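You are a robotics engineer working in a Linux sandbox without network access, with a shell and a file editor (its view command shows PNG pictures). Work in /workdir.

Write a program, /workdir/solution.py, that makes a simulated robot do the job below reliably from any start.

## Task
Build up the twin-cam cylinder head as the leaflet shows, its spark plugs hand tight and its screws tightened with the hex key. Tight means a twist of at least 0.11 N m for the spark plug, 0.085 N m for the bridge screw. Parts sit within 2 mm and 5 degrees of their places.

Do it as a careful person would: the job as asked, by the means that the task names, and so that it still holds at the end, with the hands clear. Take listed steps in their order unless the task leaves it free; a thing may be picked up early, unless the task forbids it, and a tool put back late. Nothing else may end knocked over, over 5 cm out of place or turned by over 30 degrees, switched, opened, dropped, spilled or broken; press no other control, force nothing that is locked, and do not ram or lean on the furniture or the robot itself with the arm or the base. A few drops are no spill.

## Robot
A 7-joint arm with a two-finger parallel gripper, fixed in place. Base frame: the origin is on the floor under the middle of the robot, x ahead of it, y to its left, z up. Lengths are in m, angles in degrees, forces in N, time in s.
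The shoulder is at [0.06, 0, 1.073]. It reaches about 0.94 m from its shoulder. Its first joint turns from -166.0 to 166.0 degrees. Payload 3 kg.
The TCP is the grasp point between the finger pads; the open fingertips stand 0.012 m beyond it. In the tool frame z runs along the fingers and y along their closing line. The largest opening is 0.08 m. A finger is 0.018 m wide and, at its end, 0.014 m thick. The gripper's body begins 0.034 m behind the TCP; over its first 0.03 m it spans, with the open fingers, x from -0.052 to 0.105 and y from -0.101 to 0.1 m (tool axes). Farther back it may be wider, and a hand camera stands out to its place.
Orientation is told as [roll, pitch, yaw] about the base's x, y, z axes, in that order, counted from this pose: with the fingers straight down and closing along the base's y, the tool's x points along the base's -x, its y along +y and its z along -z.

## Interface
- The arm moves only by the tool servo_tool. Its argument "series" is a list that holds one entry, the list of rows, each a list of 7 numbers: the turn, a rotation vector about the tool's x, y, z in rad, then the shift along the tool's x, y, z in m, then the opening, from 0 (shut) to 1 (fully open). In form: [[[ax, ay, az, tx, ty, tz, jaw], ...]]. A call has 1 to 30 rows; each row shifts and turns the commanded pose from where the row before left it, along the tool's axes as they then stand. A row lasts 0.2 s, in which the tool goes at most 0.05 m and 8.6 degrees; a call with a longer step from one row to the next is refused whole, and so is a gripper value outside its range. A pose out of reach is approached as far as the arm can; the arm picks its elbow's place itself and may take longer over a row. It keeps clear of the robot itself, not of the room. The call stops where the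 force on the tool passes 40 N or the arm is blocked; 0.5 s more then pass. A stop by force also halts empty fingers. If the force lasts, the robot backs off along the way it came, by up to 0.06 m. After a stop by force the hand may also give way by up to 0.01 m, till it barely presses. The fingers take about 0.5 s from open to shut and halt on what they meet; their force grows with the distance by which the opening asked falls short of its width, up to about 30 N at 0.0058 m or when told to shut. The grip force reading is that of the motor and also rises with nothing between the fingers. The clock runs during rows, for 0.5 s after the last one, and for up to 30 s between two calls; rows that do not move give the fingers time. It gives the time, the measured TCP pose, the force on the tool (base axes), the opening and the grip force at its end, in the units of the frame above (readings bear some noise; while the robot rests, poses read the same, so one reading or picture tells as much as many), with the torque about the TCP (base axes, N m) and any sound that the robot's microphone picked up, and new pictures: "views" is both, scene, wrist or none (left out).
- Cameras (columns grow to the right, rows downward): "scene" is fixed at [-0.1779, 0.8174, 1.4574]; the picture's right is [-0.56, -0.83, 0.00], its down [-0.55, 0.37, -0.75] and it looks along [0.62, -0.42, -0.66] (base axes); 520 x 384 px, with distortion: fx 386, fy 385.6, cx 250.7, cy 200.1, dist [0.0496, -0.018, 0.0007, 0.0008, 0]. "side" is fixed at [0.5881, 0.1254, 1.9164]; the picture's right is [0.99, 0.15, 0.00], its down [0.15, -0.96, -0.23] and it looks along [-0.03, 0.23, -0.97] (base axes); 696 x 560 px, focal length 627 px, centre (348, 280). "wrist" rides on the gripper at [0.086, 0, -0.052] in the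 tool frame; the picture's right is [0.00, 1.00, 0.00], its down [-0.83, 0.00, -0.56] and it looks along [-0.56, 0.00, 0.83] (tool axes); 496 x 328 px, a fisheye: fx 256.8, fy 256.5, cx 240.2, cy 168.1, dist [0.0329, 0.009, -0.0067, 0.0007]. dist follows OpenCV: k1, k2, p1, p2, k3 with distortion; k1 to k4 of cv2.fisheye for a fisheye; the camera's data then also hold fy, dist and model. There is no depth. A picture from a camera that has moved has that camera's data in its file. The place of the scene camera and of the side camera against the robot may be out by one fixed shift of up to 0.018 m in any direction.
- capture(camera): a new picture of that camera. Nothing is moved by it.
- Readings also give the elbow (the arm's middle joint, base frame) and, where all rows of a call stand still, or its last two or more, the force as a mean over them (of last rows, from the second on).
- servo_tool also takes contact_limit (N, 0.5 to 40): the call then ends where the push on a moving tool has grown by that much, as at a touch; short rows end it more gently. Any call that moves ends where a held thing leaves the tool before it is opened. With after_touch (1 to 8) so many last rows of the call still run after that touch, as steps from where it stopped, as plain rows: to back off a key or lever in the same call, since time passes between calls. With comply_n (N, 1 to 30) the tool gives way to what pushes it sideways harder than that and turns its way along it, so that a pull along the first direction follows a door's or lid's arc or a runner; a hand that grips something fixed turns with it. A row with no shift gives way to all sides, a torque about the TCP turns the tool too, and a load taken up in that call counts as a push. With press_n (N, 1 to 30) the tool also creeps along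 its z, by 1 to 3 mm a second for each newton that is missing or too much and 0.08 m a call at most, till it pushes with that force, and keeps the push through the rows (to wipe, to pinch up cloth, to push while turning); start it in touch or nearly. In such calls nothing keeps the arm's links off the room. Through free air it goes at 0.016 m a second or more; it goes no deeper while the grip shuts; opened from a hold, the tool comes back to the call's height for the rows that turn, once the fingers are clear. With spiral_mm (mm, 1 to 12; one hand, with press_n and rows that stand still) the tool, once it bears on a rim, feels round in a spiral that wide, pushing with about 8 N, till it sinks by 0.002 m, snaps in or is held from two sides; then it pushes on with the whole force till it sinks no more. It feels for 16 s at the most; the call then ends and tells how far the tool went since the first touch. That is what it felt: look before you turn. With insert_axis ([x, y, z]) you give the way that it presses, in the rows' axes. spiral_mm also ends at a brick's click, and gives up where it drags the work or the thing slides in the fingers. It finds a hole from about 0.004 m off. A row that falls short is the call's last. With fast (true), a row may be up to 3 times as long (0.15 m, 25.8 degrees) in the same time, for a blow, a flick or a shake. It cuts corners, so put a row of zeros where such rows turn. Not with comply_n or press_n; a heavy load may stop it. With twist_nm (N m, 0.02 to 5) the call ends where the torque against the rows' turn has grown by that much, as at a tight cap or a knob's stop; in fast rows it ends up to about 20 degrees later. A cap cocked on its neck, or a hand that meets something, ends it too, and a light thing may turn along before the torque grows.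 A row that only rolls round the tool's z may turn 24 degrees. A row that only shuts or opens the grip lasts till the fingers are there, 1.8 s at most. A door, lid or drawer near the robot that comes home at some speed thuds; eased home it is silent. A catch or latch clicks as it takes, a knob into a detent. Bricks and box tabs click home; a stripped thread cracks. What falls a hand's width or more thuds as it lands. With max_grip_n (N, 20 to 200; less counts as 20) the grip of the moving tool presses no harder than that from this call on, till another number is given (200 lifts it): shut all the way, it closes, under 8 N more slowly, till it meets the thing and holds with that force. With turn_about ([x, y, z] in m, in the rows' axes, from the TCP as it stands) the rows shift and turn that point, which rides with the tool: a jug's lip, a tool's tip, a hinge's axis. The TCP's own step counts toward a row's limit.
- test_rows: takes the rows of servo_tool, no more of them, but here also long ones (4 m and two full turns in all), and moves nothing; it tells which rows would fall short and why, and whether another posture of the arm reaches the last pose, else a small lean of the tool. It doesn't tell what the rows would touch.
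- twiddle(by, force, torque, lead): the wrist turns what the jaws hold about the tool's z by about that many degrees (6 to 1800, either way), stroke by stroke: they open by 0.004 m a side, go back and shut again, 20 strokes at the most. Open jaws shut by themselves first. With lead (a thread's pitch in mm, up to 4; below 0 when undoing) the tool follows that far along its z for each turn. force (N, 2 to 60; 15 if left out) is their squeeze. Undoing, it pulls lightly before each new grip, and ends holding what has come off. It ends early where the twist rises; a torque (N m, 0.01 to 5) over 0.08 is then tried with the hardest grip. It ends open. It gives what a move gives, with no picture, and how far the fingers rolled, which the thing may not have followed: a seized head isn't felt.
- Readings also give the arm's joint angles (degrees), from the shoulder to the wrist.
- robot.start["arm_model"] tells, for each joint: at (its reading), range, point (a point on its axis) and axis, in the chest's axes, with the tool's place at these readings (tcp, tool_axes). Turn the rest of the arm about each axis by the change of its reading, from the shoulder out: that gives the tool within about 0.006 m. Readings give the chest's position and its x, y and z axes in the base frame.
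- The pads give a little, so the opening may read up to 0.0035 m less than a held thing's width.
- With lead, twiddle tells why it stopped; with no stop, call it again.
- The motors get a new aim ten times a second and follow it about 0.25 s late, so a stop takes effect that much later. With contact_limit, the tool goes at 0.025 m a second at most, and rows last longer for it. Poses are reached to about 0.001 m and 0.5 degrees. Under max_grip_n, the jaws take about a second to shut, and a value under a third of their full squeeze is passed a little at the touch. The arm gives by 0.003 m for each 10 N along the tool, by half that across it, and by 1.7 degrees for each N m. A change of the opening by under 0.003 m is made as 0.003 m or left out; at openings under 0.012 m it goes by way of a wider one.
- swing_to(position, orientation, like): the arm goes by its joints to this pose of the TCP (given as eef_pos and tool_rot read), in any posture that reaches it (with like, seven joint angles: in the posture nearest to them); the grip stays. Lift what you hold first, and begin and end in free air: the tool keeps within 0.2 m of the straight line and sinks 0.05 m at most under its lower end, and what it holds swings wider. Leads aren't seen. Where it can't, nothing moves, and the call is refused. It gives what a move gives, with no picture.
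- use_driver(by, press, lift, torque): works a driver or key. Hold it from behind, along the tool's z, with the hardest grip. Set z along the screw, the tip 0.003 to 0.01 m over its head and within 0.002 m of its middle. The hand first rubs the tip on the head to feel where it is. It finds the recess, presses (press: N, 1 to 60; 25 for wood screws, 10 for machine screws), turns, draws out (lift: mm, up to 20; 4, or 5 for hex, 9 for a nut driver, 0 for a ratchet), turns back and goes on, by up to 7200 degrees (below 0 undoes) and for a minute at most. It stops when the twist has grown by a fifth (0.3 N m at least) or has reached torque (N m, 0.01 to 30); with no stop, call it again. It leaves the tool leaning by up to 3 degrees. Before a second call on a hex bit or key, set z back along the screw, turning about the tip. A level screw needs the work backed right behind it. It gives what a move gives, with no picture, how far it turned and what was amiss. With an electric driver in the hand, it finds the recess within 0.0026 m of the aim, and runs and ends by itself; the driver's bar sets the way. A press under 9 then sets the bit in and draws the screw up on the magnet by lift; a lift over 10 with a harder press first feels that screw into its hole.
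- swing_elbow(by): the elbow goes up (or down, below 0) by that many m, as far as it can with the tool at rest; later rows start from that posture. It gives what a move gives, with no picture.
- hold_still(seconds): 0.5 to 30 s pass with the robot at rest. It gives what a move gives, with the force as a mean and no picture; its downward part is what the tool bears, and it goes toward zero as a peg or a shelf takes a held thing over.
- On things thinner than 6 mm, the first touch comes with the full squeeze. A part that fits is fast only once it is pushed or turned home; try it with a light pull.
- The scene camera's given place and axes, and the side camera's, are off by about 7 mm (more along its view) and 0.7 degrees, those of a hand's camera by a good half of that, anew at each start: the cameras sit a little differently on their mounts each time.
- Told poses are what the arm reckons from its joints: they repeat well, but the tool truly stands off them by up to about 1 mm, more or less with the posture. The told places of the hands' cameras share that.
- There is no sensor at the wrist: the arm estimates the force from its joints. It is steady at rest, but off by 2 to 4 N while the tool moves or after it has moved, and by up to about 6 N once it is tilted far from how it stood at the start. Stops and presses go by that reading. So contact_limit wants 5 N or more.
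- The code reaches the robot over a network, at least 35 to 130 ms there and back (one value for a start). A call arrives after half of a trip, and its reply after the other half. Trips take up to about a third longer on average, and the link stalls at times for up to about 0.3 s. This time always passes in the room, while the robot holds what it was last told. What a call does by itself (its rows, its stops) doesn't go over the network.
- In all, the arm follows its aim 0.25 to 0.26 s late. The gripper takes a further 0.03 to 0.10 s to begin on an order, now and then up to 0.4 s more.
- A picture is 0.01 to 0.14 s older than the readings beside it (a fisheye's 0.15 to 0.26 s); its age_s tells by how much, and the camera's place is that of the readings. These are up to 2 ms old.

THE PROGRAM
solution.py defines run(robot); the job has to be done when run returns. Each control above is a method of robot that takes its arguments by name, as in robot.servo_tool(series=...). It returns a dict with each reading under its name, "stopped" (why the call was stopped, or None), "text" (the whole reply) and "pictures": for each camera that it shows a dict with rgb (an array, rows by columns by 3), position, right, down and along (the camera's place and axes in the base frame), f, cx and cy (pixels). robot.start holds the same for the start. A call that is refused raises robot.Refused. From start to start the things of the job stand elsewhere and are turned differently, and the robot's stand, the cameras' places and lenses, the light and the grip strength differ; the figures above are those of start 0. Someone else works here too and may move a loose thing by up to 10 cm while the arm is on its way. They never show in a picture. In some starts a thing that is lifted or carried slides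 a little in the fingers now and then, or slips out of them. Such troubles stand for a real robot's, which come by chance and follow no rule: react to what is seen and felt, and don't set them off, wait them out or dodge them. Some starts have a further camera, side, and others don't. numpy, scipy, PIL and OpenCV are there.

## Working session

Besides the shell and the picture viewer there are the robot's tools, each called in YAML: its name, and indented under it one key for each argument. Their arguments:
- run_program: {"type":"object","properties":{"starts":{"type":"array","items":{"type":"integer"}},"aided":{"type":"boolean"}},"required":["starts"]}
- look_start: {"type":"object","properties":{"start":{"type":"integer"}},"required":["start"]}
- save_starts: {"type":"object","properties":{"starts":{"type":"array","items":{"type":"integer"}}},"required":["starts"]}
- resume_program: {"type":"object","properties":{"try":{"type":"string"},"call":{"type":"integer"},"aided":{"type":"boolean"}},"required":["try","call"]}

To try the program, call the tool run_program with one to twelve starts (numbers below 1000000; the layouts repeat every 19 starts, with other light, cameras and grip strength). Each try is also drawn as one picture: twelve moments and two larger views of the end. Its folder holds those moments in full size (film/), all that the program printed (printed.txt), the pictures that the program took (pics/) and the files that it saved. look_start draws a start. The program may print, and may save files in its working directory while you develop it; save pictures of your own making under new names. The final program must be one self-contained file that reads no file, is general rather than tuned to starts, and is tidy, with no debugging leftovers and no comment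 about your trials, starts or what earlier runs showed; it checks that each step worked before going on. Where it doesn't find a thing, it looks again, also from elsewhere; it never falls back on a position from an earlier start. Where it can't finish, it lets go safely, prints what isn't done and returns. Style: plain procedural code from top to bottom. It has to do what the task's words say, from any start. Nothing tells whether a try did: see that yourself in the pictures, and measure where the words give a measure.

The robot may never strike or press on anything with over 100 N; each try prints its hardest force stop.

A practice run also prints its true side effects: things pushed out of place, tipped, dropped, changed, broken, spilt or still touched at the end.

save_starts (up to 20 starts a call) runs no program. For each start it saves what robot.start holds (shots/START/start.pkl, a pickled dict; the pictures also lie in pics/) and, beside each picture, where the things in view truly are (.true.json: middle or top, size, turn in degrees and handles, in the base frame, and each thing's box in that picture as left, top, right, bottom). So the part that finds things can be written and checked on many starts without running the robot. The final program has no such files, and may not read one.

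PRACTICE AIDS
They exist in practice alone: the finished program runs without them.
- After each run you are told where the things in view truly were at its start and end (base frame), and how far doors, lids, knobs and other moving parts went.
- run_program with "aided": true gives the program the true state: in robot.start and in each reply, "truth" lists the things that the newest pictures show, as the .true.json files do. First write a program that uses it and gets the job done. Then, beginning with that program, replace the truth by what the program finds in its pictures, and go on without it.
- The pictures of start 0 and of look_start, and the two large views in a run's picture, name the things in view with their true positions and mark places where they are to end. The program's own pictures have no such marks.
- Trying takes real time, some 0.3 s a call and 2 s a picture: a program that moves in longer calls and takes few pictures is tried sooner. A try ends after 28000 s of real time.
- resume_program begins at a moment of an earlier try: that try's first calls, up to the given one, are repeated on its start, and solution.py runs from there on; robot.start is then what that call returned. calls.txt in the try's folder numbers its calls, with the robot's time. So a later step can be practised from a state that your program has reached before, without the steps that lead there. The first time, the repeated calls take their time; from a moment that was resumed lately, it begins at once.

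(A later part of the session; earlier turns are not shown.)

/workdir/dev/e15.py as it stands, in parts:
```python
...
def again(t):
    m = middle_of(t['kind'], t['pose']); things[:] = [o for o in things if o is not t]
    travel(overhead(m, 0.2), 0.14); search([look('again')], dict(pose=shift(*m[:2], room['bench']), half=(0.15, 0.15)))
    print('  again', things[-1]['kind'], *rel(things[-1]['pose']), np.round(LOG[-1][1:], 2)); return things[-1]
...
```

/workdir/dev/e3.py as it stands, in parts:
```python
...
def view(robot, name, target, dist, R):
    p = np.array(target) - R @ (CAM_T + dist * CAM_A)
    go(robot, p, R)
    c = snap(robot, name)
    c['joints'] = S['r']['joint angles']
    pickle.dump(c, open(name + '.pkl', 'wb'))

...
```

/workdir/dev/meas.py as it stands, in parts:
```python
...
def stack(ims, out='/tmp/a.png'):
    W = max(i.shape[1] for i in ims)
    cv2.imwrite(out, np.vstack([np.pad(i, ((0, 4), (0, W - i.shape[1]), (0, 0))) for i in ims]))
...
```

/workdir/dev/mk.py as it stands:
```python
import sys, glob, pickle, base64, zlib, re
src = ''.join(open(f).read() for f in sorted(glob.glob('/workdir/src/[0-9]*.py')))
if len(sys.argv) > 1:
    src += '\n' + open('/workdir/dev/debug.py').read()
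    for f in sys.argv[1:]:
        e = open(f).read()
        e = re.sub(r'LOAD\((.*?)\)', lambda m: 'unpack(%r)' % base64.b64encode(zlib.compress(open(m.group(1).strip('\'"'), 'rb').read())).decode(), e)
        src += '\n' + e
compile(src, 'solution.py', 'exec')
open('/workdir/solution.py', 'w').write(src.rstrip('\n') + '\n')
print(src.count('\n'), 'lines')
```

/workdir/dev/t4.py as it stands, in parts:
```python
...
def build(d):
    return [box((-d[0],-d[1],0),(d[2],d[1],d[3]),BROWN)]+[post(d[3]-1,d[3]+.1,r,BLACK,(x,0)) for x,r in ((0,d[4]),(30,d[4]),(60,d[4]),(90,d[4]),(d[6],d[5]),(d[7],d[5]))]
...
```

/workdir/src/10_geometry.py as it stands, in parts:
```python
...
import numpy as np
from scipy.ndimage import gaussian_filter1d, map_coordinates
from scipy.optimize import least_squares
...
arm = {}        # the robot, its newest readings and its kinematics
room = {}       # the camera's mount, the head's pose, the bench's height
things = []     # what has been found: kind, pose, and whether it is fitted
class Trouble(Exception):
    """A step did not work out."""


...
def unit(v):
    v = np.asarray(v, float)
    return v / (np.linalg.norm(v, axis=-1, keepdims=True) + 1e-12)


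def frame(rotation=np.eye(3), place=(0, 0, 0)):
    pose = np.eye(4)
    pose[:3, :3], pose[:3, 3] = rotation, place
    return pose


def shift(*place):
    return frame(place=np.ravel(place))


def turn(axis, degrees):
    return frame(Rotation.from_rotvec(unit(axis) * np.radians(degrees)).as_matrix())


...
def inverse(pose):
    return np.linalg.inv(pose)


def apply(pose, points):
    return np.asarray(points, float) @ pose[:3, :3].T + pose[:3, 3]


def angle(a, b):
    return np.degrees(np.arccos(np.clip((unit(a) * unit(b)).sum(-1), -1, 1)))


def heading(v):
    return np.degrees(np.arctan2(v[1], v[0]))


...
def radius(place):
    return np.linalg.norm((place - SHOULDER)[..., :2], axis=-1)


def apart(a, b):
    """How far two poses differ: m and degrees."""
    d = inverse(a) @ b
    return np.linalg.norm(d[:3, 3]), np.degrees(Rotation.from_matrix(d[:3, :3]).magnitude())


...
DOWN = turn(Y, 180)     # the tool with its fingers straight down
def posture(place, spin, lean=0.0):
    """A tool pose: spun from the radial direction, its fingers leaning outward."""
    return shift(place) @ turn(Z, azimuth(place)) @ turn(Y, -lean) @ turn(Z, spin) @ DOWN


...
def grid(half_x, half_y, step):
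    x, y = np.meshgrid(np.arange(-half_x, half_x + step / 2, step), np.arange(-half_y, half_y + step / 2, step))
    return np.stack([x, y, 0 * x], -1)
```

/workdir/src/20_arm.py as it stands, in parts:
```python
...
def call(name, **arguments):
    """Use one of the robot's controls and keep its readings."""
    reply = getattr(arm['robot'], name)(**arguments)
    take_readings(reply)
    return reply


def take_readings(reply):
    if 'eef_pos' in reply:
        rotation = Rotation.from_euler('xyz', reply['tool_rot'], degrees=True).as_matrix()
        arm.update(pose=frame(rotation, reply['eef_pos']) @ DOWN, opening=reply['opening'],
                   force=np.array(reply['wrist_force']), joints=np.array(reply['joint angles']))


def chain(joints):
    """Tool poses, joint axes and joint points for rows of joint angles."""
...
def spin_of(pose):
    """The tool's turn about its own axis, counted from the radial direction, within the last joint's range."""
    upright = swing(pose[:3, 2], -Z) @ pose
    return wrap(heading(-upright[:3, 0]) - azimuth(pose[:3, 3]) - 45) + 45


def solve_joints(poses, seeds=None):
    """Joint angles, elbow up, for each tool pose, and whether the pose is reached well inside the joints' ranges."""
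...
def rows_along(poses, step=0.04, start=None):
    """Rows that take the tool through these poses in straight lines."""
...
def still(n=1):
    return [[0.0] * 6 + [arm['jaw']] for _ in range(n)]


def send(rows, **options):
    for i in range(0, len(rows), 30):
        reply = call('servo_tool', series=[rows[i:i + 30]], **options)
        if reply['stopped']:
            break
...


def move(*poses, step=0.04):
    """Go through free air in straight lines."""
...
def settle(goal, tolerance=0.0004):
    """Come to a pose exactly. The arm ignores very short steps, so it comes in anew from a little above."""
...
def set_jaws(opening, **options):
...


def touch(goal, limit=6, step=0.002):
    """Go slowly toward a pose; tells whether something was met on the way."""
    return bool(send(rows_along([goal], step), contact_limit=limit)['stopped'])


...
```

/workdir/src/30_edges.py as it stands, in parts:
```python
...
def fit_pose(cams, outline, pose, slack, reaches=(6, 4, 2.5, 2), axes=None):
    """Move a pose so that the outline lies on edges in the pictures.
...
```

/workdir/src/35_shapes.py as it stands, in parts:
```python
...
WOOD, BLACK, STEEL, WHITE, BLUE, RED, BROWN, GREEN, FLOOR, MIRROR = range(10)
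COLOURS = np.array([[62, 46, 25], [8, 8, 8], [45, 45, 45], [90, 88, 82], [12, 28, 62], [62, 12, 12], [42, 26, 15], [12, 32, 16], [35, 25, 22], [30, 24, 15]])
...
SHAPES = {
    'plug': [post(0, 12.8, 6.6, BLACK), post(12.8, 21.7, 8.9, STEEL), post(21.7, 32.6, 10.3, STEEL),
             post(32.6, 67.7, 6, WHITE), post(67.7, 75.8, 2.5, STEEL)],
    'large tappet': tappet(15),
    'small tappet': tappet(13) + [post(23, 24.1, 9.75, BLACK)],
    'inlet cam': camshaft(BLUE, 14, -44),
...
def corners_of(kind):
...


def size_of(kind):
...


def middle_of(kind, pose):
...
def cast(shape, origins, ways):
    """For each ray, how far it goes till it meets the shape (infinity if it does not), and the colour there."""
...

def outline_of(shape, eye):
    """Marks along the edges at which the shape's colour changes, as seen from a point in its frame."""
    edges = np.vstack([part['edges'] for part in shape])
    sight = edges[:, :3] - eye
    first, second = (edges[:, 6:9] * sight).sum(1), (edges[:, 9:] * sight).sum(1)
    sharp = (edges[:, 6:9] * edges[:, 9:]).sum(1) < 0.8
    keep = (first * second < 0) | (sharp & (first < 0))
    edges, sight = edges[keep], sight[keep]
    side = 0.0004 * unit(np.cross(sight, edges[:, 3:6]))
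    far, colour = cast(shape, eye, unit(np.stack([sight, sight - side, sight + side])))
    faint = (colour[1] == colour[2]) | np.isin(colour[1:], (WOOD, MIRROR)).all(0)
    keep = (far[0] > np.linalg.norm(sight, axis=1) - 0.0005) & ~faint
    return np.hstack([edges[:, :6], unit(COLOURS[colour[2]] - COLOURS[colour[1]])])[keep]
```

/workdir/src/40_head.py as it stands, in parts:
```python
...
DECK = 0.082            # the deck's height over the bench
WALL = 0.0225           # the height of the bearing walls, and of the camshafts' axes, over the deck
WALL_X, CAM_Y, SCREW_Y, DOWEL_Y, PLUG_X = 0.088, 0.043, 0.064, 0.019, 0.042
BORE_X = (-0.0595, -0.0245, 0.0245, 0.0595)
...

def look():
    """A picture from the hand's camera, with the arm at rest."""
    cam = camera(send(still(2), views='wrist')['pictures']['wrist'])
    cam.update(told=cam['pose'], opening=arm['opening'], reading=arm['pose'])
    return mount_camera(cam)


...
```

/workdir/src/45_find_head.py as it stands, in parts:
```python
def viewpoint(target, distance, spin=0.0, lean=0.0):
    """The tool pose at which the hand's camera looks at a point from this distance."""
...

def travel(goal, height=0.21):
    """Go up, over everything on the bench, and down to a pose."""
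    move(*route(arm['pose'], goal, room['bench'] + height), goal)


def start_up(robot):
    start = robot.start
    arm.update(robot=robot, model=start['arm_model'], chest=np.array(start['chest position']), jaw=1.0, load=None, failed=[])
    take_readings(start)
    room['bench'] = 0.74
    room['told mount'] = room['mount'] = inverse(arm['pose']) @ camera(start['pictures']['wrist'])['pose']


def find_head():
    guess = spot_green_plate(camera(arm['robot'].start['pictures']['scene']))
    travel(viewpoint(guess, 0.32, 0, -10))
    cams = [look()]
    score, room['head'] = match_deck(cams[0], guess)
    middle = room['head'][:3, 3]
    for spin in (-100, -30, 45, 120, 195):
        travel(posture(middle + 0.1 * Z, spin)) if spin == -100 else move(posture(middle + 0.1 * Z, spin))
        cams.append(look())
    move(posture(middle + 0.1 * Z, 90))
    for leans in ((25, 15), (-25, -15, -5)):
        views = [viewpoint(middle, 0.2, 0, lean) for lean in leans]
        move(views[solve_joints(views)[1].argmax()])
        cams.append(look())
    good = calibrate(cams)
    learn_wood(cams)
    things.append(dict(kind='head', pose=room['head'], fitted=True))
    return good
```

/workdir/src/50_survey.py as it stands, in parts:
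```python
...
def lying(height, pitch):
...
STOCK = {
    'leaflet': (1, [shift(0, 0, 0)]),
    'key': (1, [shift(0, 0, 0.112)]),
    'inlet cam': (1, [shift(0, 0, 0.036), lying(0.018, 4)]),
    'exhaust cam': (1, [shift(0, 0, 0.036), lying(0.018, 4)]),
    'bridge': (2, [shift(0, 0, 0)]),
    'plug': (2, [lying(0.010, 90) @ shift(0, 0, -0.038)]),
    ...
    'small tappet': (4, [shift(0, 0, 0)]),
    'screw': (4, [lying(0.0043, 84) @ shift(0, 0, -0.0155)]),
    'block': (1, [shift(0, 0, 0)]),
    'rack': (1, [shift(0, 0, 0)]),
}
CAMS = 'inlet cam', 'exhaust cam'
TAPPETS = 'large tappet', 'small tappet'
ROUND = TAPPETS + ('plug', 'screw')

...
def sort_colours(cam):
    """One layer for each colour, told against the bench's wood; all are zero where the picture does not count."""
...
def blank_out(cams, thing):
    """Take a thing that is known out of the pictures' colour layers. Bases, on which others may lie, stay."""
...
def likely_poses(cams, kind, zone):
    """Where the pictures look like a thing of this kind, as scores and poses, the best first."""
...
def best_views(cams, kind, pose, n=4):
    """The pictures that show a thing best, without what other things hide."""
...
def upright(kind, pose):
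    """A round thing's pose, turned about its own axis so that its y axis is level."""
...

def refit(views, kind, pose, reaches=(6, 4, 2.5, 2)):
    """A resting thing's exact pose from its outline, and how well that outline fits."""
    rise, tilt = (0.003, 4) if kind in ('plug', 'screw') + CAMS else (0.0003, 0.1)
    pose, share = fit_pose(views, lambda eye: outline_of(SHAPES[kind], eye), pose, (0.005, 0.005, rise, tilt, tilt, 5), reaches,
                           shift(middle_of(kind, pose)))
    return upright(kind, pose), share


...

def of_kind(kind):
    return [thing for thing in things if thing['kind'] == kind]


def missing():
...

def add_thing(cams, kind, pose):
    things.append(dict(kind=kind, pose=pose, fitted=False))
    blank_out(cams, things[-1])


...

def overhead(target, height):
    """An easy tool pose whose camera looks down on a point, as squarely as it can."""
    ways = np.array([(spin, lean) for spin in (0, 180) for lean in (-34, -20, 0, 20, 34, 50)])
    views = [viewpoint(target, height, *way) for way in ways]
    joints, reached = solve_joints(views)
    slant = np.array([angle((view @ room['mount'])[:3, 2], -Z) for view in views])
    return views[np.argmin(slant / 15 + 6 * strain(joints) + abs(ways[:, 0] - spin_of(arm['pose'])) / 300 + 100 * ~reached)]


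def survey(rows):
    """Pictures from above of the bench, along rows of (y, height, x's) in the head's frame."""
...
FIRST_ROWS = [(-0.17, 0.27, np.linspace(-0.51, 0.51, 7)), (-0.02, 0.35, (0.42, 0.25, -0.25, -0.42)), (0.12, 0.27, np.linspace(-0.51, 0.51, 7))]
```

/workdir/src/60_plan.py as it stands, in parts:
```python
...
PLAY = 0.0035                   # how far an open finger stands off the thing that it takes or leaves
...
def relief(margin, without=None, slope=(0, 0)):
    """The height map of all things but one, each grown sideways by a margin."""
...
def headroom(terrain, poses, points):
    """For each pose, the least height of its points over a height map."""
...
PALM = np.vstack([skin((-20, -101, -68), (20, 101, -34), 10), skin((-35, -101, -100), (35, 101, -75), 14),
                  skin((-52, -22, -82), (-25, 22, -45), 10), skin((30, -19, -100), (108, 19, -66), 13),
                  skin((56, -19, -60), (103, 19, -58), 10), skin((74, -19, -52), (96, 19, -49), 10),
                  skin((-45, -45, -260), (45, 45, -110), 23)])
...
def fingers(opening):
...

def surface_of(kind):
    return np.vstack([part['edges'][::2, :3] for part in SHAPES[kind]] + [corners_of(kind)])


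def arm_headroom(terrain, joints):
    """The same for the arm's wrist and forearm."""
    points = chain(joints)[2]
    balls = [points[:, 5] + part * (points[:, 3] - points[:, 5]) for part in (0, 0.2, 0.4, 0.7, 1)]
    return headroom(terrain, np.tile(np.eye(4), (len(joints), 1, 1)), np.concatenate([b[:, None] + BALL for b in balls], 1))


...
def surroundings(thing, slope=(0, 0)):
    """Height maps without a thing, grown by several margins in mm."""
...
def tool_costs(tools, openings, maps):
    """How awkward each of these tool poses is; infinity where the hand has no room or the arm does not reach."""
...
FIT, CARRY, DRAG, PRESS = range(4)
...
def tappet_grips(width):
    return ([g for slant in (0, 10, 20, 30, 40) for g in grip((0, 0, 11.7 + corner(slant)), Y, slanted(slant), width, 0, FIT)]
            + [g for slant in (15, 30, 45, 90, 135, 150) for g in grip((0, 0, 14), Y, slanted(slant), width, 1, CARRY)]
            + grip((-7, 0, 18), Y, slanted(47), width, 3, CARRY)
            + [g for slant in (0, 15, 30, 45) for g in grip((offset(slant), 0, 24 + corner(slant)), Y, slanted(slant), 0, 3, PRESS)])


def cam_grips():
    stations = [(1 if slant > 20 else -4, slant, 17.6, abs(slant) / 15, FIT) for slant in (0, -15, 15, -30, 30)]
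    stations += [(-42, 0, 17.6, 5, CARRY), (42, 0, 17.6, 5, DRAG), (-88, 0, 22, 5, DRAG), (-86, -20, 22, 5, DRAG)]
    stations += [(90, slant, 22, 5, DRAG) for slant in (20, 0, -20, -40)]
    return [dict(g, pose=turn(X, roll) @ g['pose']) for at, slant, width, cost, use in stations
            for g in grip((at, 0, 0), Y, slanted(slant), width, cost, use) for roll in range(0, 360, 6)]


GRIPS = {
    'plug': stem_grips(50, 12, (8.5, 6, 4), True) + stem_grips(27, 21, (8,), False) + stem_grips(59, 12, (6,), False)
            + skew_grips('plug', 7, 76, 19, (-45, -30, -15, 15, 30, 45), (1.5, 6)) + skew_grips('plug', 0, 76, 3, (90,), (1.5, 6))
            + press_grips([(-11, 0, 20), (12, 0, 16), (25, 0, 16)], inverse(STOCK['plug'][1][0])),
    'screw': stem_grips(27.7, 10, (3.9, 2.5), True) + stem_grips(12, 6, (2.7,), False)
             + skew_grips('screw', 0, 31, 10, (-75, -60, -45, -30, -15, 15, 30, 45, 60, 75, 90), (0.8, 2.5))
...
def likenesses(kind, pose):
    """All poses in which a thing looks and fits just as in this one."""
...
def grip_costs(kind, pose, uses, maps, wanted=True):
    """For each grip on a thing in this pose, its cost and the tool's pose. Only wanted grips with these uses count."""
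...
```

```bash
cd /workdir; export OMP_NUM_THREADS=1 OPENBLAS_NUM_THREADS=1
python3 - <<'E'
import re
# --- arm: drop the old route and touch
s=open('src/20_arm.py').read()
s=s[:s.index("def touch(goal")]+'''def lower(goal, limit=6):
    """Go slowly to a pose, and stop at a touch. Tells how far above that pose the tool ends."""
    for _ in range(2):
        way = arm['pose'][:3, 3] - goal[:3, 3]
        near = shift(way * min(1, 0.008 / np.linalg.norm(way))) @ goal
        rows = rows_along([near], 0.004) if np.linalg.norm(way) > 0.009 else []
        send(rows + rows_along([goal], 0.0015, near if rows else None), contact_limit=limit)
        short = arm['pose'][2, 3] - goal[2, 3]
        if short < 0.002:
            break
    return short


def push_down(force, rows=None, **options):
    """Press straight down with a force, through some rows or at rest."""
    return send(rows or still(8), press_n=force, insert_axis=(-arm['pose'][2, :3]).tolist(), **options)


def rise(height, way=Z):
    move(shift(height * way) @ arm['pose'], step=0.015)
'''
open('src/20_arm.py','w').write(s)

# --- outlines among other things
s=open('src/35_shapes.py').read()
s=s[:s.index("def outline_of")]+'''def outline_of(shape, eye, others=()):
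    """Marks along the edges at which the colour changes, as seen from a point in the shape's frame.

    Others are further shapes, with their poses in that frame, which may hide it or stand behind it.
    """
    edges = np.vstack([part['edges'] for part in shape])
    sight = edges[:, :3] - eye
    first, second = (edges[:, 6:9] * sight).sum(1), (edges[:, 9:] * sight).sum(1)
    sharp = (edges[:, 6:9] * edges[:, 9:]).sum(1) < 0.8
    keep = (first * second < 0) | (sharp & (first < 0))
    edges, sight = edges[keep], sight[keep]
    side = 0.0004 * unit(np.cross(sight, edges[:, 3:6]))
    ways = unit(np.stack([sight, sight - side, sight + side]))
    far, colour = cast(shape, eye, ways)
    own = np.isfinite(far[1:]).any(0)
    for other, pose in others:
        depth, tint = cast(other, apply(inverse(pose), eye), ways @ pose[:3, :3])
        far, colour = np.minimum(far, depth), np.where(depth < far, tint, colour)
    faint = (colour[1] == colour[2]) | np.isin(colour[1:], (WOOD, MIRROR)).all(0)
    keep = (far[0] > np.linalg.norm(sight, axis=1) - 0.0005) & own & ~faint
    return np.hstack([edges[:, :6], unit(COLOURS[colour[2]] - COLOURS[colour[1]])])[keep]


def surface_of(kind):
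    return np.vstack([part['edges'][::2, :3] for part in SHAPES[kind]] + [corners_of(kind)])


def outline_among(thing, pose, shape=None):
    """The outline of a thing in a pose, among the things near it, as a function of the eye's place."""
    others = [(SHAPES[other['kind']], inverse(pose) @ other['pose']) for other in things
              if other is not thing and other is not arm['load'] and np.linalg.norm(other['pose'][:3, 3] - pose[:3, 3])
              < 0.08 + (size_of(other['kind']) + size_of(thing['kind'])) / 2]
    return lambda eye: outline_of(shape or SHAPES[thing['kind']], eye, others)
'''
open('src/35_shapes.py','w').write(s)
s=open('src/60_plan.py').read()
a=s.index("def surface_of"); b=s.index("def arm_headroom")
s=s[:a]+s[b:]
s=s.replace("""    stations += [(90, slant, 22, 5, DRAG) for slant in (20, 0, -20, -40)]
    return [dict(g, pose=turn(X, roll) @ g['pose']) for at, slant, width, cost, use in stations
            for g in grip((at, 0, 0), Y, slanted(slant), width, cost, use) for roll in range(0, 360, 6)]
""","""    stations += [(90, slant, 22, 5, DRAG) for slant in (20, 0, -20, -40)]
    across = [g for at, slant, width, cost, use in stations for roll in range(0, 360, 6)
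              for g in grip((at, 0, 0), Y, slanted(slant), width, cost, use, turn(X, roll))]
    return across + [g for roll in range(-180, 180, 10)
                     for g in grip((0, 0, 18.3), X, -Z, 61.4, 4, CARRY if abs(roll) < 45 else DRAG, turn(X, roll))]
""")
s=s.replace("""            + grip((-7, 0, 18), Y, slanted(47), width, 3, CARRY)
""","""            + grip((-7, 0, 18), Y, slanted(47), width, 3, CARRY)
            + [g for slant in (0, 15) for roll in (-12, 12)
               for g in grip((0, 0, 0), Y, slanted(slant), width + 3, 3, CARRY, shift(0, 0, 0.02) @ turn(X, roll))]
""")
open('src/60_plan.py','w').write(s)

s=open('src/45_find_head.py').read()
a=s.index("def travel"); b=s.index("def start_up")
open('src/45_find_head.py','w').write(s[:a]+s[b:])

# --- survey: fitting moves to things
s=open('src/50_survey.py').read()
a=s.index("def refit("); b=s.index("def of_kind")
s=s[:a]+'''def refit(views, thing, rise=0.0002, tilt=0.1, reaches=(6, 4, 2.5, 2)):
    """Set a thing's pose by its outline in pictures, and tell how well that fits. Its height and tilt may be out by so much."""
    kind, pose = thing['kind'], thing['pose']
    pose, share = fit_pose(views, outline_among(thing, pose), pose, (0.005, 0.005, rise, tilt, tilt, 5), reaches,
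                           shift(middle_of(kind, pose)))
    thing['pose'] = upright(kind, pose)
    return share


def fit_roll(views, thing, rolls):
    """Turn a camshaft about its axis so that its lobes stand as the pictures show them."""
    pose, lobes = thing['pose'], SHAPES[thing['kind']][-4:]
    tries = [fit_pose(views, lambda eye: outline_of(lobes, eye), pose @ turn(X, roll), (1e-4, 1e-4, 1e-4, 8, 0.01, 0.01), (3, 2), pose)
             for roll in rolls]
    thing['pose'] = max(tries, key=lambda item: item[1])[0]


def lies_flat(thing):
    """Whether there is bare bench under all of a thing."""
    return headroom(relief(0.001, thing), thing['pose'][None], surface_of(thing['kind'])) > apply(
        thing['pose'], surface_of(thing['kind']))[:, 2].min() - room['bench'] - 0.001


def locate(views, thing):
    """A thing's exact pose from several pictures, and how well its outline fits. What lies on the bare bench has a known height."""
    kind = thing['kind']
    if kind in CAMS:
        refit(views, thing, 0.003, 4)
        fit_roll(views, thing, range(0, 360, 20))
        return refit(views, thing, 0.001, 1.5)
    if kind in RODS:
        share = refit(views, thing, 0.003, 4)
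        if not lies_flat(thing):
            return share
        middle = middle_of(kind, thing['pose'])
        thing['pose'] = shift(*middle[:2], room['bench']) @ turn(Z, heading(thing['pose'][:3, 2])) @ STOCK[kind][1][0]
    return refit(views, thing, 0.001, 3) if kind == 'key' else refit(views, thing)


'''+s[b:]
a=s.index("def add_thing"); b=s.index("def overhead")
s=s[:a]+'''def add_thing(cams, thing):
    things.append(thing)
    blank_out(cams, thing)


def forget(thing):
    things[:] = [other for other in things if other is not thing]


def search(cams, zone):
    """Look through pictures for all that is missing."""
    for cam in cams:
        sort_colours(cam)
    for thing in things:
        blank_out(cams, thing)
    for kind in missing():
        for score, pose in likely_poses(cams, kind, zone):
            if kind not in missing() or score < (0.55 if kind in CAMS else 0.62):
                break
            if any(np.linalg.norm(middle_of(kind, pose) - middle_of(kind, other['pose'])) < 0.01 for other in of_kind(kind)):
                continue
            thing, views = dict(kind=kind, pose=pose, fitted=False), best_views(cams, kind, pose)
            if views and (locate(views, thing) > 0.45 or kind == 'leaflet'):
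                add_thing(cams, thing)
        if kind == 'key' and of_kind('key') and not of_kind('stand'):
            key = of_kind('key')[0]['pose']
            add_thing(cams, dict(kind='stand', pose=shift(*key[:2, 3], room['bench']) @ turn(Z, heading(key[:3, 0])), fitted=False))


'''+s[b:]
s=s.replace("ROUND = TAPPETS + ('plug', 'screw')","RODS = 'plug', 'screw'\nROUND = TAPPETS + RODS")
s=s.replace("""    'screw': (4, [lying(0.0043, 84) @ shift(0, 0, -0.0155)]),
    'block': (1, [shift(0, 0, 0)]),
    'rack': (1, [shift(0, 0, 0)]),
""","""    'screw': (4, [lying(0.0043, 84) @ shift(0, 0, -0.0155)]),
""").replace("""    'bridge': (2,""","""    'block': (1, [shift(0, 0, 0)]),
    'rack': (1, [shift(0, 0, 0)]),
    'bridge': (2,""")
open('src/50_survey.py','w').write(s+'\n')
E
cat > src/65_move.py <<'E'


# ---------------------------------------------------------------- getting about

def hand_points():
    """Points on the hand and on what it holds, in the tool's frame."""
    load = [apply(arm['held'], surface_of(arm['load']['kind']))] if arm['load'] else []
    return np.vstack([fingers(arm['opening']), PALM] + load)


def route(goal, height):
    """Poses that lead to a goal along the arm's own easy way, at this height over the bench or more, and clear of all that is known."""
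    joints = np.linspace(solve_joints([arm['pose']], [arm['joints']])[0][0], solve_joints([goal])[0][0], 150)
    fine = chain(joints)[0]
    fine[0], fine[-1] = arm['pose'], goal
    level = np.maximum(fine[:, 2, 3], room['bench'] + height)
    if things:
        terrain = relief(0.02)
        clear = np.minimum(headroom(terrain, fine, hand_points()), arm_headroom(terrain, joints))
        level = maximum_filter1d(np.maximum(level, fine[:, 2, 3] + 0.02 - clear), 15)
    fine[:, 2, 3] = np.minimum(np.maximum.accumulate(level), np.maximum.accumulate(level[::-1])[::-1])
    poses = [fine[0]]
    for pose in fine:
        off, askew = apart(poses[-1], pose)
        if off > 0.03 or askew > 6.3:
            poses.append(pose)
    return poses + [fine[-1]]


def travel(goal, height=0.0):
    """Go over everything on the bench, and down to a pose. Where the arm's posture is in the way, it swings round high up."""
    try:
        move(*route(goal, height), goal)
    except Trouble:
        check_grip()
        high = [shift(0, 0, max(0, room['bench'] + 0.34 - pose[2, 3])) @ pose for pose in (arm['pose'], goal)]
        send(rows_along(high[:1]))
        angles = Rotation.from_matrix((high[1] @ DOWN)[:3, :3]).as_euler('xyz', degrees=True)
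        call('swing_to', position=high[1][:3, 3].tolist(), orientation=angles.tolist(), like=solve_joints(high[1:])[0][0].tolist())
        move(high[1], goal)


def pictures_of(place, distance, n):
    """Pictures of a place from n sides that differ as much as can be."""
    views = np.array([viewpoint(place, distance + extra, spin, lean)
                      for extra in (0, 0.07) for spin in (-90, 0, 90, 180) for lean in (-20, 0, 20, 35, 50)])
    sights = (views @ room['mount'])[:, :3, 2]
    costs = tool_costs(views, np.full(len(views), 0.08), surroundings(None)) + np.repeat([0, 3], len(views) // 2)
    costs += angle(sights, -Z) / 20 + np.array([abs(spin_of(view) - spin_of(arm['pose'])) for view in views]) / 200
    cams, spread = [], np.full(len(views), 45.0)
    for _ in range(n):
        best = np.argmin(costs - spread / 6)
        if np.isinf(costs[best]):
            raise Trouble('there is no room to look')
        travel(views[best], 0.1)
        cams.append(look(0.08))
        spread = np.minimum(spread, angle(sights, sights[best]))
    return cams


def take_stock(rows):
    search(survey(rows), dict(pose=room['head'] @ shift(0, -0.02, -DECK), half=(0.66, 0.32)))


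def find_again(thing):
    """A thing is not where it was thought to be: look for it near there."""
    forget(thing)
    place = np.array([*middle_of(thing['kind'], thing['pose'])[:2], room['bench']])
    search(pictures_of(place, 0.24, 3), dict(pose=shift(place), half=(0.24, 0.24)))


def loose(kind):
    """The things of a kind that are still to be fitted. If none is known, the whole bench is searched."""
    for rows in (FIRST_ROWS, SECOND_ROWS, None):
        found = [thing for thing in of_kind(kind) if not thing['fitted']]
        if found:
            return found
        if rows is None:
            raise Lost('no %s is to be found' % kind)
        take_stock(rows)
E
cat > src/70_handle.py <<'E'


# ---------------------------------------------------------------- taking and putting

def check_grip():
    if arm['load'] and arm['opening'] < arm['width'] - 0.003:
        raise Trouble('the %s has slipped out of the fingers' % arm['load']['kind'])


def approach(thing, tool, opening, way=Z):
    """Look at a thing from above, and bring the fingers down to it. Gives False if it is not just where it was thought to be."""
    kind, before = thing['kind'], thing['pose']
    arm['aim'] = tool
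    clear = headroom(relief(0.004), tool[None], np.vstack([fingers(0.08), PALM]))[0]
    above = shift(max(0.045, 0.008 - clear) * way)
    travel(above @ tool)
    if refit([look(0.08)], thing, reaches=(10, 6, 4, 2)) < 0.45:
        thing['pose'] = before
        find_again(thing)
        return False
    off, askew = apart(before, thing['pose'])
    if off > 0.002 or askew > 4:
        return False
    tool = thing['pose'] @ inverse(before) @ tool
    set_jaws(opening)
    move(shift(-0.006 * way) @ above @ tool)
    if lower(tool) > 0.003:
        rise(0.04, way)
        raise Trouble('the fingers met something on the way to the %s' % kind)
    return True


def grasp(thing, grip):
    """Shut the fingers on a thing. They centre it and set it square, but do not shift it along the pads."""
    nominal = inverse(grip['pose'])
    seen = min(inverse(arm['pose']) @ likenesses(thing['kind'], thing['pose']), key=lambda pose: np.abs(pose - nominal).sum())
    error = seen @ grip['pose']
    set_jaws(0)
    if arm['opening'] < 0.003 or not (grip['use'] > FIT or abs(arm['opening'] + 0.0008 - grip['width']) < 0.002):
        set_jaws(grip['opening'])
        rise(0.04)
        find_again(thing)
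        raise Trouble('the fingers did not get hold of the %s' % thing['kind'])
    held = shift(error[0, 3], 0, error[2, 3]) @ turn(Y, np.degrees(error[0, 2])) @ nominal
    arm.update(load=thing, grip=grip, held=held, width=arm['opening'])


def slide(cam):
    """How far, in m across the line of sight, a picture shows the load to have moved in the fingers."""
    thing, pose = arm['load'], cam['tool'] @ arm['held']
    seen, share = fit_pose([cam], outline_among(thing, pose), pose, (0.003, 0.0003, 0.003, 0.5, 5, 0.5), (9, 6, 4, 2), cam['tool'])
    sights = [apply(each, corners_of(thing['kind'])) - cam['pose'][:3, 3] for each in (pose, seen)]
    return (np.radians(angle(*sights)) * np.linalg.norm(sights[0], axis=1)).mean() if share > 0.35 else np.inf


def let_go():
    """Open the fingers a little, and draw them off upward."""
    thing = arm['load']
    thing['pose'] = upright(thing['kind'], arm['pose'] @ arm['held'])
    arm['load'] = None
    set_jaws(max(arm['grip']['opening'], arm['opening'] + 2 * PLAY))
    rise(0.04)


def aimed(tool):
    """A tool pose that was planned for the grip as it should be, set right for the grip as it is."""
    return tool @ inverse(arm['grip']['pose']) @ inverse(arm['held'])


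def set_down(tool):
    """Put the load down on the bench, and see how it has come to lie."""
    thing, arm['aim'] = arm['load'], tool
    travel(shift(0, 0, 0.03) @ tool)
    check_grip()
    lower(shift(0, 0, 0.0005) @ tool)
    let_go()
    find_again(thing)


def insert(tool, depth, host=None):
    """Lower the load into a hole, which guides it over the last stretch of this depth, and let go of it there."""
    kind, arm['aim'] = arm['load']['kind'], tool
    travel(shift(0, 0, depth + 0.022) @ aimed(tool))
    check_grip()
    cam = look()
    if slide(cam) > 0.01:
        raise Trouble('the %s has slid in the fingers' % kind)
    goal = aimed(tool)
    settle(shift(0, 0, depth + 0.004) @ goal)
    if lower(goal) > 0.002:
        push_down(10, spiral_mm=3)
        check_grip()
        if arm['pose'][2, 3] > goal[2, 3] + 0.003:
            rise(depth + 0.02)
            raise Trouble('the %s does not go into its place' % kind)
    let_go()


# ---------------------------------------------------------------- choosing grips and stopovers

def worth(thing, places):
    """How well places on the bench suit a thing that is to be taken from there: clear of others, and in easy reach."""
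    level, to_map = relief(0, thing)
    cells = tuple(np.clip(apply(to_map, places)[:, :2] * 1000, 0, np.array(level.shape) - 1).astype(int).T)
    gap = [cv2.distanceTransform(np.uint8(level <= height), cv2.DIST_L2, 3)[cells] / 1000 for height in (0.001, 0.06)]
    inside = -(places[:, :2] @ room['spread'][:, :2].T + room['spread'][:, 2]).max(1)
    half = size_of(thing['kind']) / 2
    return (np.minimum(gap[0] / (half + 0.05), 1) + np.minimum(gap[1] / (half + 0.15), 1) + np.minimum(inside / (half + 0.04), 1)
            - ((radius(places) - 0.6) / 0.3) ** 2)


def stopovers(thing):
    """Poses in which a thing can be left on the way, to be taken anew."""
    kind = thing['kind']
    if kind == 'key':
        return [block['pose'] @ shift(x, 0, 0.111) @ turn(Z, yaw) for block in of_kind('block') for x in (-0.095, -0.035) for yaw in range(0, 180, 15)]
    places = apply(room['head'], grid(0.5, 0.3, 0.01).reshape(-1, 3) - DECK * Z)
    spot = shift(places[worth(thing, places).argmax()])
    rests = STOCK[kind][1]
    if kind in CAMS:
        rests = [rests[1] @ turn(X, roll) for roll in range(0, 360, 18)]
        rests = [rest for rest in rests if apply(rest, corners_of(kind))[:, 2].min() > -0.001]
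    poses = np.array([spot @ turn(Z, yaw) @ rest for rest in rests for yaw in range(0, 360, 90 if kind in CAMS + TAPPETS else 30)])
    return poses[headroom(relief(0.005, thing), poses, surface_of(kind)) > -0.002]


def by_stopovers(thing, to_go):
    """For each grip, the cost of reaching the goal by way of stopovers, and the tool's pose at the first of them."""
    maps = surroundings(thing)
    tables = [grip_costs(thing['kind'], pose, (FIT, CARRY), maps) for pose in stopovers(thing)]
    if not tables:
        raise Trouble('there is no room to put the %s down' % thing['kind'])
    costs, tools = (np.array(part) for part in zip(*tables))
    onward = to_go
    for _ in range(5):
        total = costs + 5 + (costs + onward).min(1, keepdims=True)
        onward = np.minimum(to_go, total.min(0))
    return total.min(0), tools[total.argmin(0), np.arange(len(to_go))]


def outward(thing):
    """The slope on which the hand leans away from the nearest side of the head."""
    x, y, _ = apply(inverse(room['head']), middle_of(thing['kind'], thing['pose']))
    return (0.8 * np.sign(x), 0) if abs(x) - 0.02 > abs(y) else (0, 0.8 * np.sign(y))


def best_pick(candidates, to_go):
    """The cheapest way to take one of these things, given what each grip costs from there on."""
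    best = dict(cost=np.inf)
    for aslant in (False, True):
        for thing in candidates:
            slope = outward(thing) if aslant else (0, 0)
            costs, tools = grip_costs(thing['kind'], thing['pose'], (FIT, CARRY), surroundings(thing, slope), np.isfinite(to_go))
            n = np.argmin(costs + to_go)
            if costs[n] + to_go[n] < best['cost']:
                best = dict(cost=costs[n] + to_go[n], thing=thing, number=n, tool=tools[n], way=room['head'][:3, :3] @ (*slope, 1))
        if np.isfinite(best['cost']):
            break
    return best


def pick_up(plan):
    thing = plan['thing']
    grip = GRIPS[thing['kind']][plan['number']]
    if not approach(thing, plan['tool'], grip['opening'], plan['way']):
        return False
    grasp(thing, grip)
    rise(0.045 if thing['kind'] == 'key' else 0.025, plan['way'])
    check_grip()
    return True


def fetch(kind, goal, uses=(FIT,)):
    """Take a loose thing in a grip that suits a goal, after moving it to better places if need be. Gives the tool's pose at the goal."""
    for _ in range(16):
        candidates = loose(kind)
        to_go, ends = grip_costs(kind, goal, uses, surroundings(None))
        plan = best_pick([thing for thing in candidates if kind not in RODS or lies_flat(thing)], to_go)
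        if plan['cost'] > to_go.min() + 7:
            via, stops = by_stopovers(candidates[0], to_go)
            detour = best_pick(candidates, via)
            if detour['cost'] < plan['cost']:
                if pick_up(detour):
                    stop_over(stops[detour['number']])
                continue
        if np.isinf(plan['cost']):
            dislodge(candidates)
        elif pick_up(plan):
            return ends[plan['number']]
    raise Trouble('no %s could be taken' % kind)


def stop_over(tool):
    thing = arm['load']
    if thing['kind'] == 'key':
        insert(tool, 0.011)
        locate(pictures_of(middle_of('key', thing['pose']), 0.22, 3), thing)
    else:
        set_down(tool)


# ---------------------------------------------------------------- things that cannot be lifted where they lie

def plan_drag(thing):
    """The best way to drag a thing toward a better place."""
    kind, maps, best = thing['kind'], surroundings(thing), dict(gain=-np.inf)
    costs, tools = grip_costs(kind, thing['pose'], (FIT, CARRY, DRAG, PRESS), maps)
    numbers = [n for n in np.argsort(costs)[:150] if np.isfinite(costs[n])]
    openings = np.array([GRIPS[kind][n]['opening'] for n in numbers])
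    ways = np.array([turn(Z, heading(thing['pose'][:3, 2 if kind in RODS else 0]) + yaw)[:3, 0]
                     for yaw in ((-20, 0, 20, 160, 180, 200) if kind in RODS else range(0, 360, 30))])
    lengths = np.arange(0, 0.16, 0.015)
    places = middle_of(kind, thing['pose']) + ways[:, None] * lengths[:, None]
    gains = worth(thing, places.reshape(-1, 3)).reshape(len(ways), -1) - lengths
    least = min(headroom(maps[1], thing['pose'][None], surface_of(kind))[0], 0) - 0.001
    for way, gain in zip(ways, gains - gains[0, 0]):
        along = costs[numbers] - np.array([GRIPS[kind][n]['cost'] for n in numbers])
        for length, gained in zip(lengths[1:], gain[1:]):
            step = shift(way * length)
            if gain.max() < best['gain'] or not numbers or headroom(maps[1], (step @ thing['pose'])[None], surface_of(kind))[0] < least:
                break
            some = np.isfinite(along)
            along[some] = np.maximum(along[some], tool_costs(step @ tools[numbers][some], openings[some], maps))
            i = np.argmin(along + costs[numbers])
            if gained > 0.02 and gained - 0.01 * (along[i] + costs[numbers[i]]) > best['gain']:
                best = dict(gain=gained - 0.01 * (along[i] + costs[numbers[i]]), thing=thing, grip=GRIPS[kind][numbers[i]], tool=tools[numbers[i]], step=step)
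    return best


def drag(plan):
    thing, grip = plan['thing'], plan['grip']
    if not approach(thing, plan['tool'], grip['opening']):
        return
    start = arm['pose']
    if grip['use'] == PRESS:
        push_down(6, still(3) + rows_along([plan['step'] @ start], 0.006))
    else:
        set_jaws(0)
        send(rows_along([shift(0, 0, 0.002) @ plan['step'] @ start], 0.005), contact_limit=20)
        set_jaws(grip['opening'])
    thing['pose'] = shift(*(arm['pose'] - start)[:2, 3], 0) @ thing['pose']
    rise(0.04)
    find_again(thing)


def dislodge(candidates):
    plan = max(map(plan_drag, candidates), key=lambda plan: plan['gain'])
    if np.isinf(plan['gain']):
        raise Lost('the %s lies where the hand cannot get at it' % candidates[0]['kind'])
    drag(plan)
E
cat > src/80_job.py <<'E'


# ---------------------------------------------------------------- the job

def sits(thing, seat):
    """Whether a picture shows a thing in its seat."""
    thing['pose'] = seat
    share = refit([look(0.08)], thing, 0.001, 1)
    off, askew = apart(upright(thing['kind'], seat), thing['pose'])
    return share > 0.4 and off < 0.002


def press_home(thing, seat):
    """Press a thing down with the shut fingertips; tells whether it then stands at its seat's height."""
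    thing['pose'] = seat
    costs, tools = grip_costs(thing['kind'], seat, (PRESS,), surroundings(thing))
    tool = tools[costs.argmin()]
    travel(shift(0, 0, 0.04) @ tool)
    set_jaws(0)
    move(shift(0, 0, 0.02) @ tool)
    high = lower(shift(0, 0, -0.003) @ tool, 8) - 0.003
    if high > 0.0015:
        push_down(22)
        high = arm['pose'][2, 3] - tool[2, 3]
    rise(0.04)
    return abs(high) < 0.0015


def tighten_plug(thing, seat):
    """Screw a plug in with the fingers; tells whether it has come tight at its seat's height."""
    top = posture(apply(seat, 0.064 * Z), 45)
    travel(shift(0, 0, 0.04) @ top)
    set_jaws(0.04)
    lower(top)
    for _ in range(6):
        reply = call('twiddle', by=1800, force=15, torque=0.2, lead=1.25)
        if reply['stopped']:
            break
    sunk = top[2, 3] - arm['pose'][2, 3]
    set_jaws(0.04)
    rise(0.05)
    return bool(reply['stopped']) and sits(thing, seat)


def install(kind, seat, drop, depth):
    """Fit a part of this kind. It is let go of at some height over its seat, after it has gone in by some depth."""
    tool = fetch(kind, shift(0, 0, drop) @ seat)
    thing = arm['load']
    insert(tool, depth)
    if kind == 'plug':
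        good = tighten_plug(thing, seat)
    elif kind in TAPPETS + ('bridge',):
        good = press_home(thing, seat)
    else:
        good = sits(thing, seat)
    thing.update(pose=seat, fitted=True)


def tighten_screw(screw):
    """Drive a screw home with the key that is in the hand."""
    head = room['head'] @ shift(*apply(inverse(room['head']), screw['pose'][:3, 3])[:2], 0.0465)
    top = head[2, 3] + 0.005
    for _ in range(10):
        tool = posture(head[:3, 3], 45)
        tip = apply(arm['held'], -0.102 * Z)
        tool = shift(head[:3, 3] + (top + 0.005 - head[2, 3]) * Z - tool[:3, :3] @ tip) @ frame(tool[:3, :3])
        travel(shift(0, 0, 0.012) @ tool)
        slide(look())
        settle(tool)
        for _ in range(8):
            reply = call('use_driver', by=3600, press=10, lift=5, torque=0.25)
            if reply['stopped']:
                break
        rise(0.02)
        return


def recover():
    """After a mishap: put down what is held, or look for what has been dropped."""
    arm['failed'].append(arm['aim'])
    thing = arm['load']
    if thing and arm['opening'] < arm['width'] - 0.003:
        thing['pose'], arm['load'] = arm['pose'] @ arm['held'], None
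        find_again(thing)
    elif thing:
        number = [g is arm['grip'] for g in GRIPS[thing['kind']]]
        stop_over(by_stopovers(thing, np.zeros(len(number)))[1][np.argmax(number)])


def persist(step, *arguments):
    for _ in range(6):
        try:
            recover()
            return step(*arguments)
        except Trouble as trouble:
            print('Trying again:', trouble)
    raise Lost('it failed again and again')


def tighten_screws():
    screws = [screw for screw in of_kind('screw') if screw['fitted'] and not screw.get('tight')]
    fetch('key', screws[0]['pose'] @ shift(0, 0, 0.14))
    for screw in screws:
        tighten_screw(screw)
        screw['tight'] = True
    to_go, ends = grip_costs('key', room['key'], (FIT, CARRY), surroundings(None))
    number = np.argmax([g is arm['grip'] for g in GRIPS['key']])
    if np.isinf(to_go[number]):
        stop_over(by_stopovers(arm['load'], to_go)[1][number])
        insert(fetch('key', room['key'], (FIT, CARRY)), 0.03)
    else:
        insert(ends[number], 0.03)


PARTS = ([('plug', (x, 0, -0.012), 0.006, 0.006) for x in (-PLUG_X, PLUG_X)]
         + [('large tappet', (x, CAM_Y, -0.0146), 0.004, 0.0106) for x in BORE_X]
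         + [('small tappet', (x, -CAM_Y, -0.0146), 0.004, 0.0106) for x in BORE_X]
         + [('inlet cam', (0, CAM_Y, WALL), 0, 0.011), ('exhaust cam', (0, -CAM_Y, WALL), 0, 0.011)]
         + [('bridge', (x, 0, WALL), 0, 0.0085) for x in (-WALL_X, WALL_X)]
         + [('screw', (x, y, 0.0207), 0.009, 0.0108) for x in (-WALL_X, WALL_X) for y in (-SCREW_Y, SCREW_Y)])


def prepare(robot):
    start_up(robot)
    find_head()
    take_stock(FIRST_ROWS)
    room['spread'] = ConvexHull([thing['pose'][:2, 3] for thing in things]).equations
    room['key'] = loose('key')[0]['pose']


def run(robot):
    prepare(robot)
    for kind, place, drop, depth in PARTS:
        persist(install, kind, room['head'] @ shift(place), drop, depth)
    persist(tighten_screws)
    travel(posture(apply(room['head'], (0, -0.1, 0.25)), 0))
E
python3 - <<'E'
s=open('/workdir/src/10_geometry.py').read()
s=s.replace("from scipy.ndimage import gaussian_filter1d, map_coordinates","from scipy.ndimage import gaussian_filter1d, maximum_filter1d")
s=s.replace('''    """A step did not work out."""
''','''    """A step did not work out, and may be tried again."""


class Lost(Exception):
    """The job cannot be finished."""
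''')
open('/workdir/src/10_geometry.py','w').write(s)
s=open('/workdir/src/20_arm.py').read()
s=s.replace('''    reply = getattr(arm['robot'], name)(**arguments)
''','''    try:
        reply = getattr(arm['robot'], name)(**arguments)
    except arm['robot'].Refused as refusal:
        raise Trouble(refusal)
''')
open('/workdir/src/20_arm.py','w').write(s)
s=open('/workdir/src/40_head.py').read()
s=s.replace('''def look():
    """A picture from the hand's camera, with the arm at rest."""
''','''def look(opening=None):
    """A picture from the hand's camera, with the arm at rest. Empty fingers can be opened to clear the view."""
    if opening and not arm['load'] and arm['jaw'] < 1:
        set_jaws(opening)
''')
open('/workdir/src/40_head.py','w').write(s)
s=open('/workdir/src/45_find_head.py').read()
s=s.replace("travel(viewpoint(guess, 0.32, 0, -10))","travel(viewpoint(guess, 0.32, 0, -10), 0.21)").replace("travel(posture(middle + 0.1 * Z, spin)) if","travel(posture(middle + 0.1 * Z, spin), 0.21) if").replace("failed=[])","failed=[], aim=np.eye(4))")
open('/workdir/src/45_find_head.py','w').write(s)
s=open('/workdir/src/50_survey.py').read()
s=s.rstrip('\n')+"\nSECOND_ROWS = [(-0.24, 0.22, np.linspace(-0.56, 0.56, 8)), (-0.06, 0.22, np.linspace(-0.56, 0.56, 8)), (0.17, 0.22, np.linspace(-0.56, 0.56, 8))]\n"
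s=s.replace("cams.append(look())","cams.append(look(0.08))")
open('/workdir/src/50_survey.py','w').write(s)
E
grep -n map_coordinates src/*.py
```

```text
(no output)
```

```bash
cd /workdir; df -h . | tail -1; ls runs/024_start0/pics | head -4; head -5 runs/024_start0/calls.txt | cut -c1-150; python3 -c "
import json; print(json.load(open('shots/0/pics/000_scene.true.json'))['things'][:2])" | cut -c1-700
python3 - <<'E'
s=open('/workdir/src/80_job.py').read()
s=s[:s.index("def run(robot)")]+'''def build():
    for kind, place, drop, depth in PARTS:
        seat = room['head'] @ shift(place)
        if not any(thing['fitted'] and apart(thing['pose'], seat)[0] < 0.005 for thing in of_kind(kind)):
            persist(install, kind, seat, drop, depth)
    persist(tighten_screws)
    travel(posture(apply(room['head'], (0, -0.1, 0.25)), 0))


def run(robot):
    prepare(robot)
    build()
'''
open('/workdir/src/80_job.py','w').write(s)
E
cat > dev/debug.py <<'E'
# ---- dev only
import pickle, base64, zlib, time, traceback
np.set_printoptions(suppress=True, linewidth=200)
_S = dict(calls=0, t=0, depth=0, truth=[], cp=0)
_log = open('log.txt', 'a')
_print = print
def log(*a):
    _print('%4d %5.0f' % (_S['calls'], _S['t']), '  ' * _S['depth'], *a, file=_log, flush=True)
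def print(*a):
    _print(_S['calls'], *a); log('PRINT', *a)
def save(name, obj):
    pickle.dump(obj, open(name + '.pkl', 'wb'))
def mm(v):
    return np.round(np.array(v) * 1000, 1)
def unpack(s):
    return pickle.loads(zlib.decompress(base64.b64decode(s)))
def bare():
    memo = {id(t): {k: v for k, v in t.items() if k != 'mapped'} for t in things}
    a = {k: v for k, v in arm.items() if k != 'robot'}
    if a.get('load'): a['load'] = memo.get(id(a['load']))
    return a, dict(room), list(memo.values())
def checkpoint():
    save('cp_%d' % _S['calls'], bare() + (_S['calls'],)); log('CHECKPOINT')
def restore(robot, cp):
    arm.update(cp[0], robot=robot); room.update(cp[1]); things[:] = cp[2]; _S['calls'] = cp[3]
    take_readings(robot.start)
def tail(r):
    return ' | '.join(l for l in r['text'].split('\n') if not l.startswith(('chest', 'elbow', 'joint angles', 'tool_rot', 'eef', 'wrist_f', 't:', 'truth', 'torque', 'mean force', 'gripper')))[:260]
_call = call
def call(name, **k):
    _S['calls'] += 1
    r = _call(name, **k)
    _S['t'] = r.get('t', _S['t'])
    if 'truth' in r and r.get('pictures'): _S['truth'] = r['truth']
    if r.get('stopped') or name != 'servo_tool' or 'press_n' in k: log('*', name, show(arm['pose']), 'F', arm['force'], tail(r))
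    return r
def show(v):
    if isinstance(v, np.ndarray) and v.shape == (4, 4) and 'head' in room:
        h = inverse(room['head']) @ v
        return '<%.1f %.1f %.1f|%.2f %.2f %.2f>' % (*(h[:3, 3] * 1000), *h[:3, 2])
    if isinstance(v, dict) and 'kind' in v: return v['kind'] + show(v['pose'])
    if isinstance(v, dict) and 'use' in v: return 'grip(use %d w %.0f)' % (v['use'], v['width'] * 1000)
    if isinstance(v, dict) and 'rgb' in v: return 'cam%s' % v.get('n')
    if isinstance(v, dict): return '{' + ' '.join('%s=%s' % (k, show(x)) for k, x in v.items()) + '}'
    if isinstance(v, (list, tuple)): return '[' + ' '.join(show(x) for x in v[:4]) + ']'
    if isinstance(v, (float, np.floating)): return '%.4g' % v
    if isinstance(v, np.ndarray): return str(v.round(3)) if v.size < 4 else '..'
    return str(v)
_look = look
def look(*a):
    cam = _look(*a); cam['n'] = _S['calls']
    save('c%04d' % _S['calls'], (dict(cam, rgb=None, clear=None), bare(), _S['truth']))
    return cam
_NAME = {'plug': 'spark plug', 'inlet cam': 'inlet camshaft', 'exhaust cam': 'exhaust camshaft', 'bridge': 'bearing bridge', 'screw': 'bridge screw'}
def versus(kind, pose):
    c = [t for t in _S['truth'] if t['name'] == _NAME.get(kind, kind) or kind == 'key' == t['name'][-3:]]
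    if not c: return ''
    m = middle_of(kind, pose); t = min(c, key=lambda t: np.linalg.norm(m - t['centre']))
    return 'TRUE-me %s tilt %s me %.1f' % (mm(room['head'][:3, :3].T @ (t['centre'] - m)), t.get('tilt'), angle(pose[:3, 2], Z))
def traced(name, after=None):
    f = globals()[name]
    def g(*a, **k):
        if not after: log(name, *map(show, a))
        _S['depth'] += 1
        try: r = f(*a, **k)
        finally: _S['depth'] -= 1
        if after or r is not None: log(name, '->', show(r), after(*a) if after else '')
        return r
    globals()[name] = g
for _n in ('install fetch approach insert set_down stop_over find_again take_stock drag rake press_home tighten_plug tighten_screw tighten_screws return_key').split():
    if _n in globals(): traced(_n)
traced('refit', lambda v, t, *a: show(t) + ' ' + show(v) + ' ' + versus(t['kind'], t['pose']))
traced('slide', lambda c: show(c) + ' ' + versus(arm['load']['kind'], arm['pose'] @ arm['held']))
traced('lower', lambda g, *a: show(arm['pose']) + ' off ' + str(mm((arm['pose'] - g)[:3, 3])) + ' F ' + str(arm['force']))
traced('grasp', lambda t, g: show(g) + ' open %.1f' % (arm['opening'] * 1000))
for _n in ('best_pick', 'plan_drag', 'sits', 'find_head'): traced(_n, lambda *a: '')
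traced('search', lambda *a: 'missing ' + str(missing()))
_persist = persist
def persist(*a):
    if not arm['load']: checkpoint()
    return _persist(*a)
_run = run
CP = None
def run(robot):
    try:
        if CP: restore(robot, CP); build()
        else: _run(robot)
    except Exception:
        log(traceback.format_exc()); print(traceback.format_exc()[-400:])
    print('end t=%.0f cpu=%.0f' % (_S['t'], time.process_time()))
E
echo > dev/none.py; python3 dev/mk.py dev/none.py
```

```text
/dev/vda        252G  2.3G   79G   3% /
067_wrist.json
067_wrist.png
071_wrist.json
071_wrist.png
1 3.6 s servo_tool
2 4.6 s servo_tool
3 9.1 s servo_tool
4 10.0 s servo_tool
5 12.4 s servo_tool
[{'name': 'large tappet', 'centre': [0.404, 0.539, 0.752], 'size': [0.03, 0.03, 0.024], 'yaw': -155.0, 'tilt': 0, 'foot_top_z': [0.74, 0.764], 'box': [206, 237, 219, 251]}, {'name': 'large tappet', 'centre': [0.351, 0.584, 0.752], 'size': [0.03, 0.03, 0.024], 'yaw': -72.0, 'tilt': 0, 'foot_top_z': [0.74, 0.764], 'box': [200, 258, 213, 275]}]
1707 lines
```

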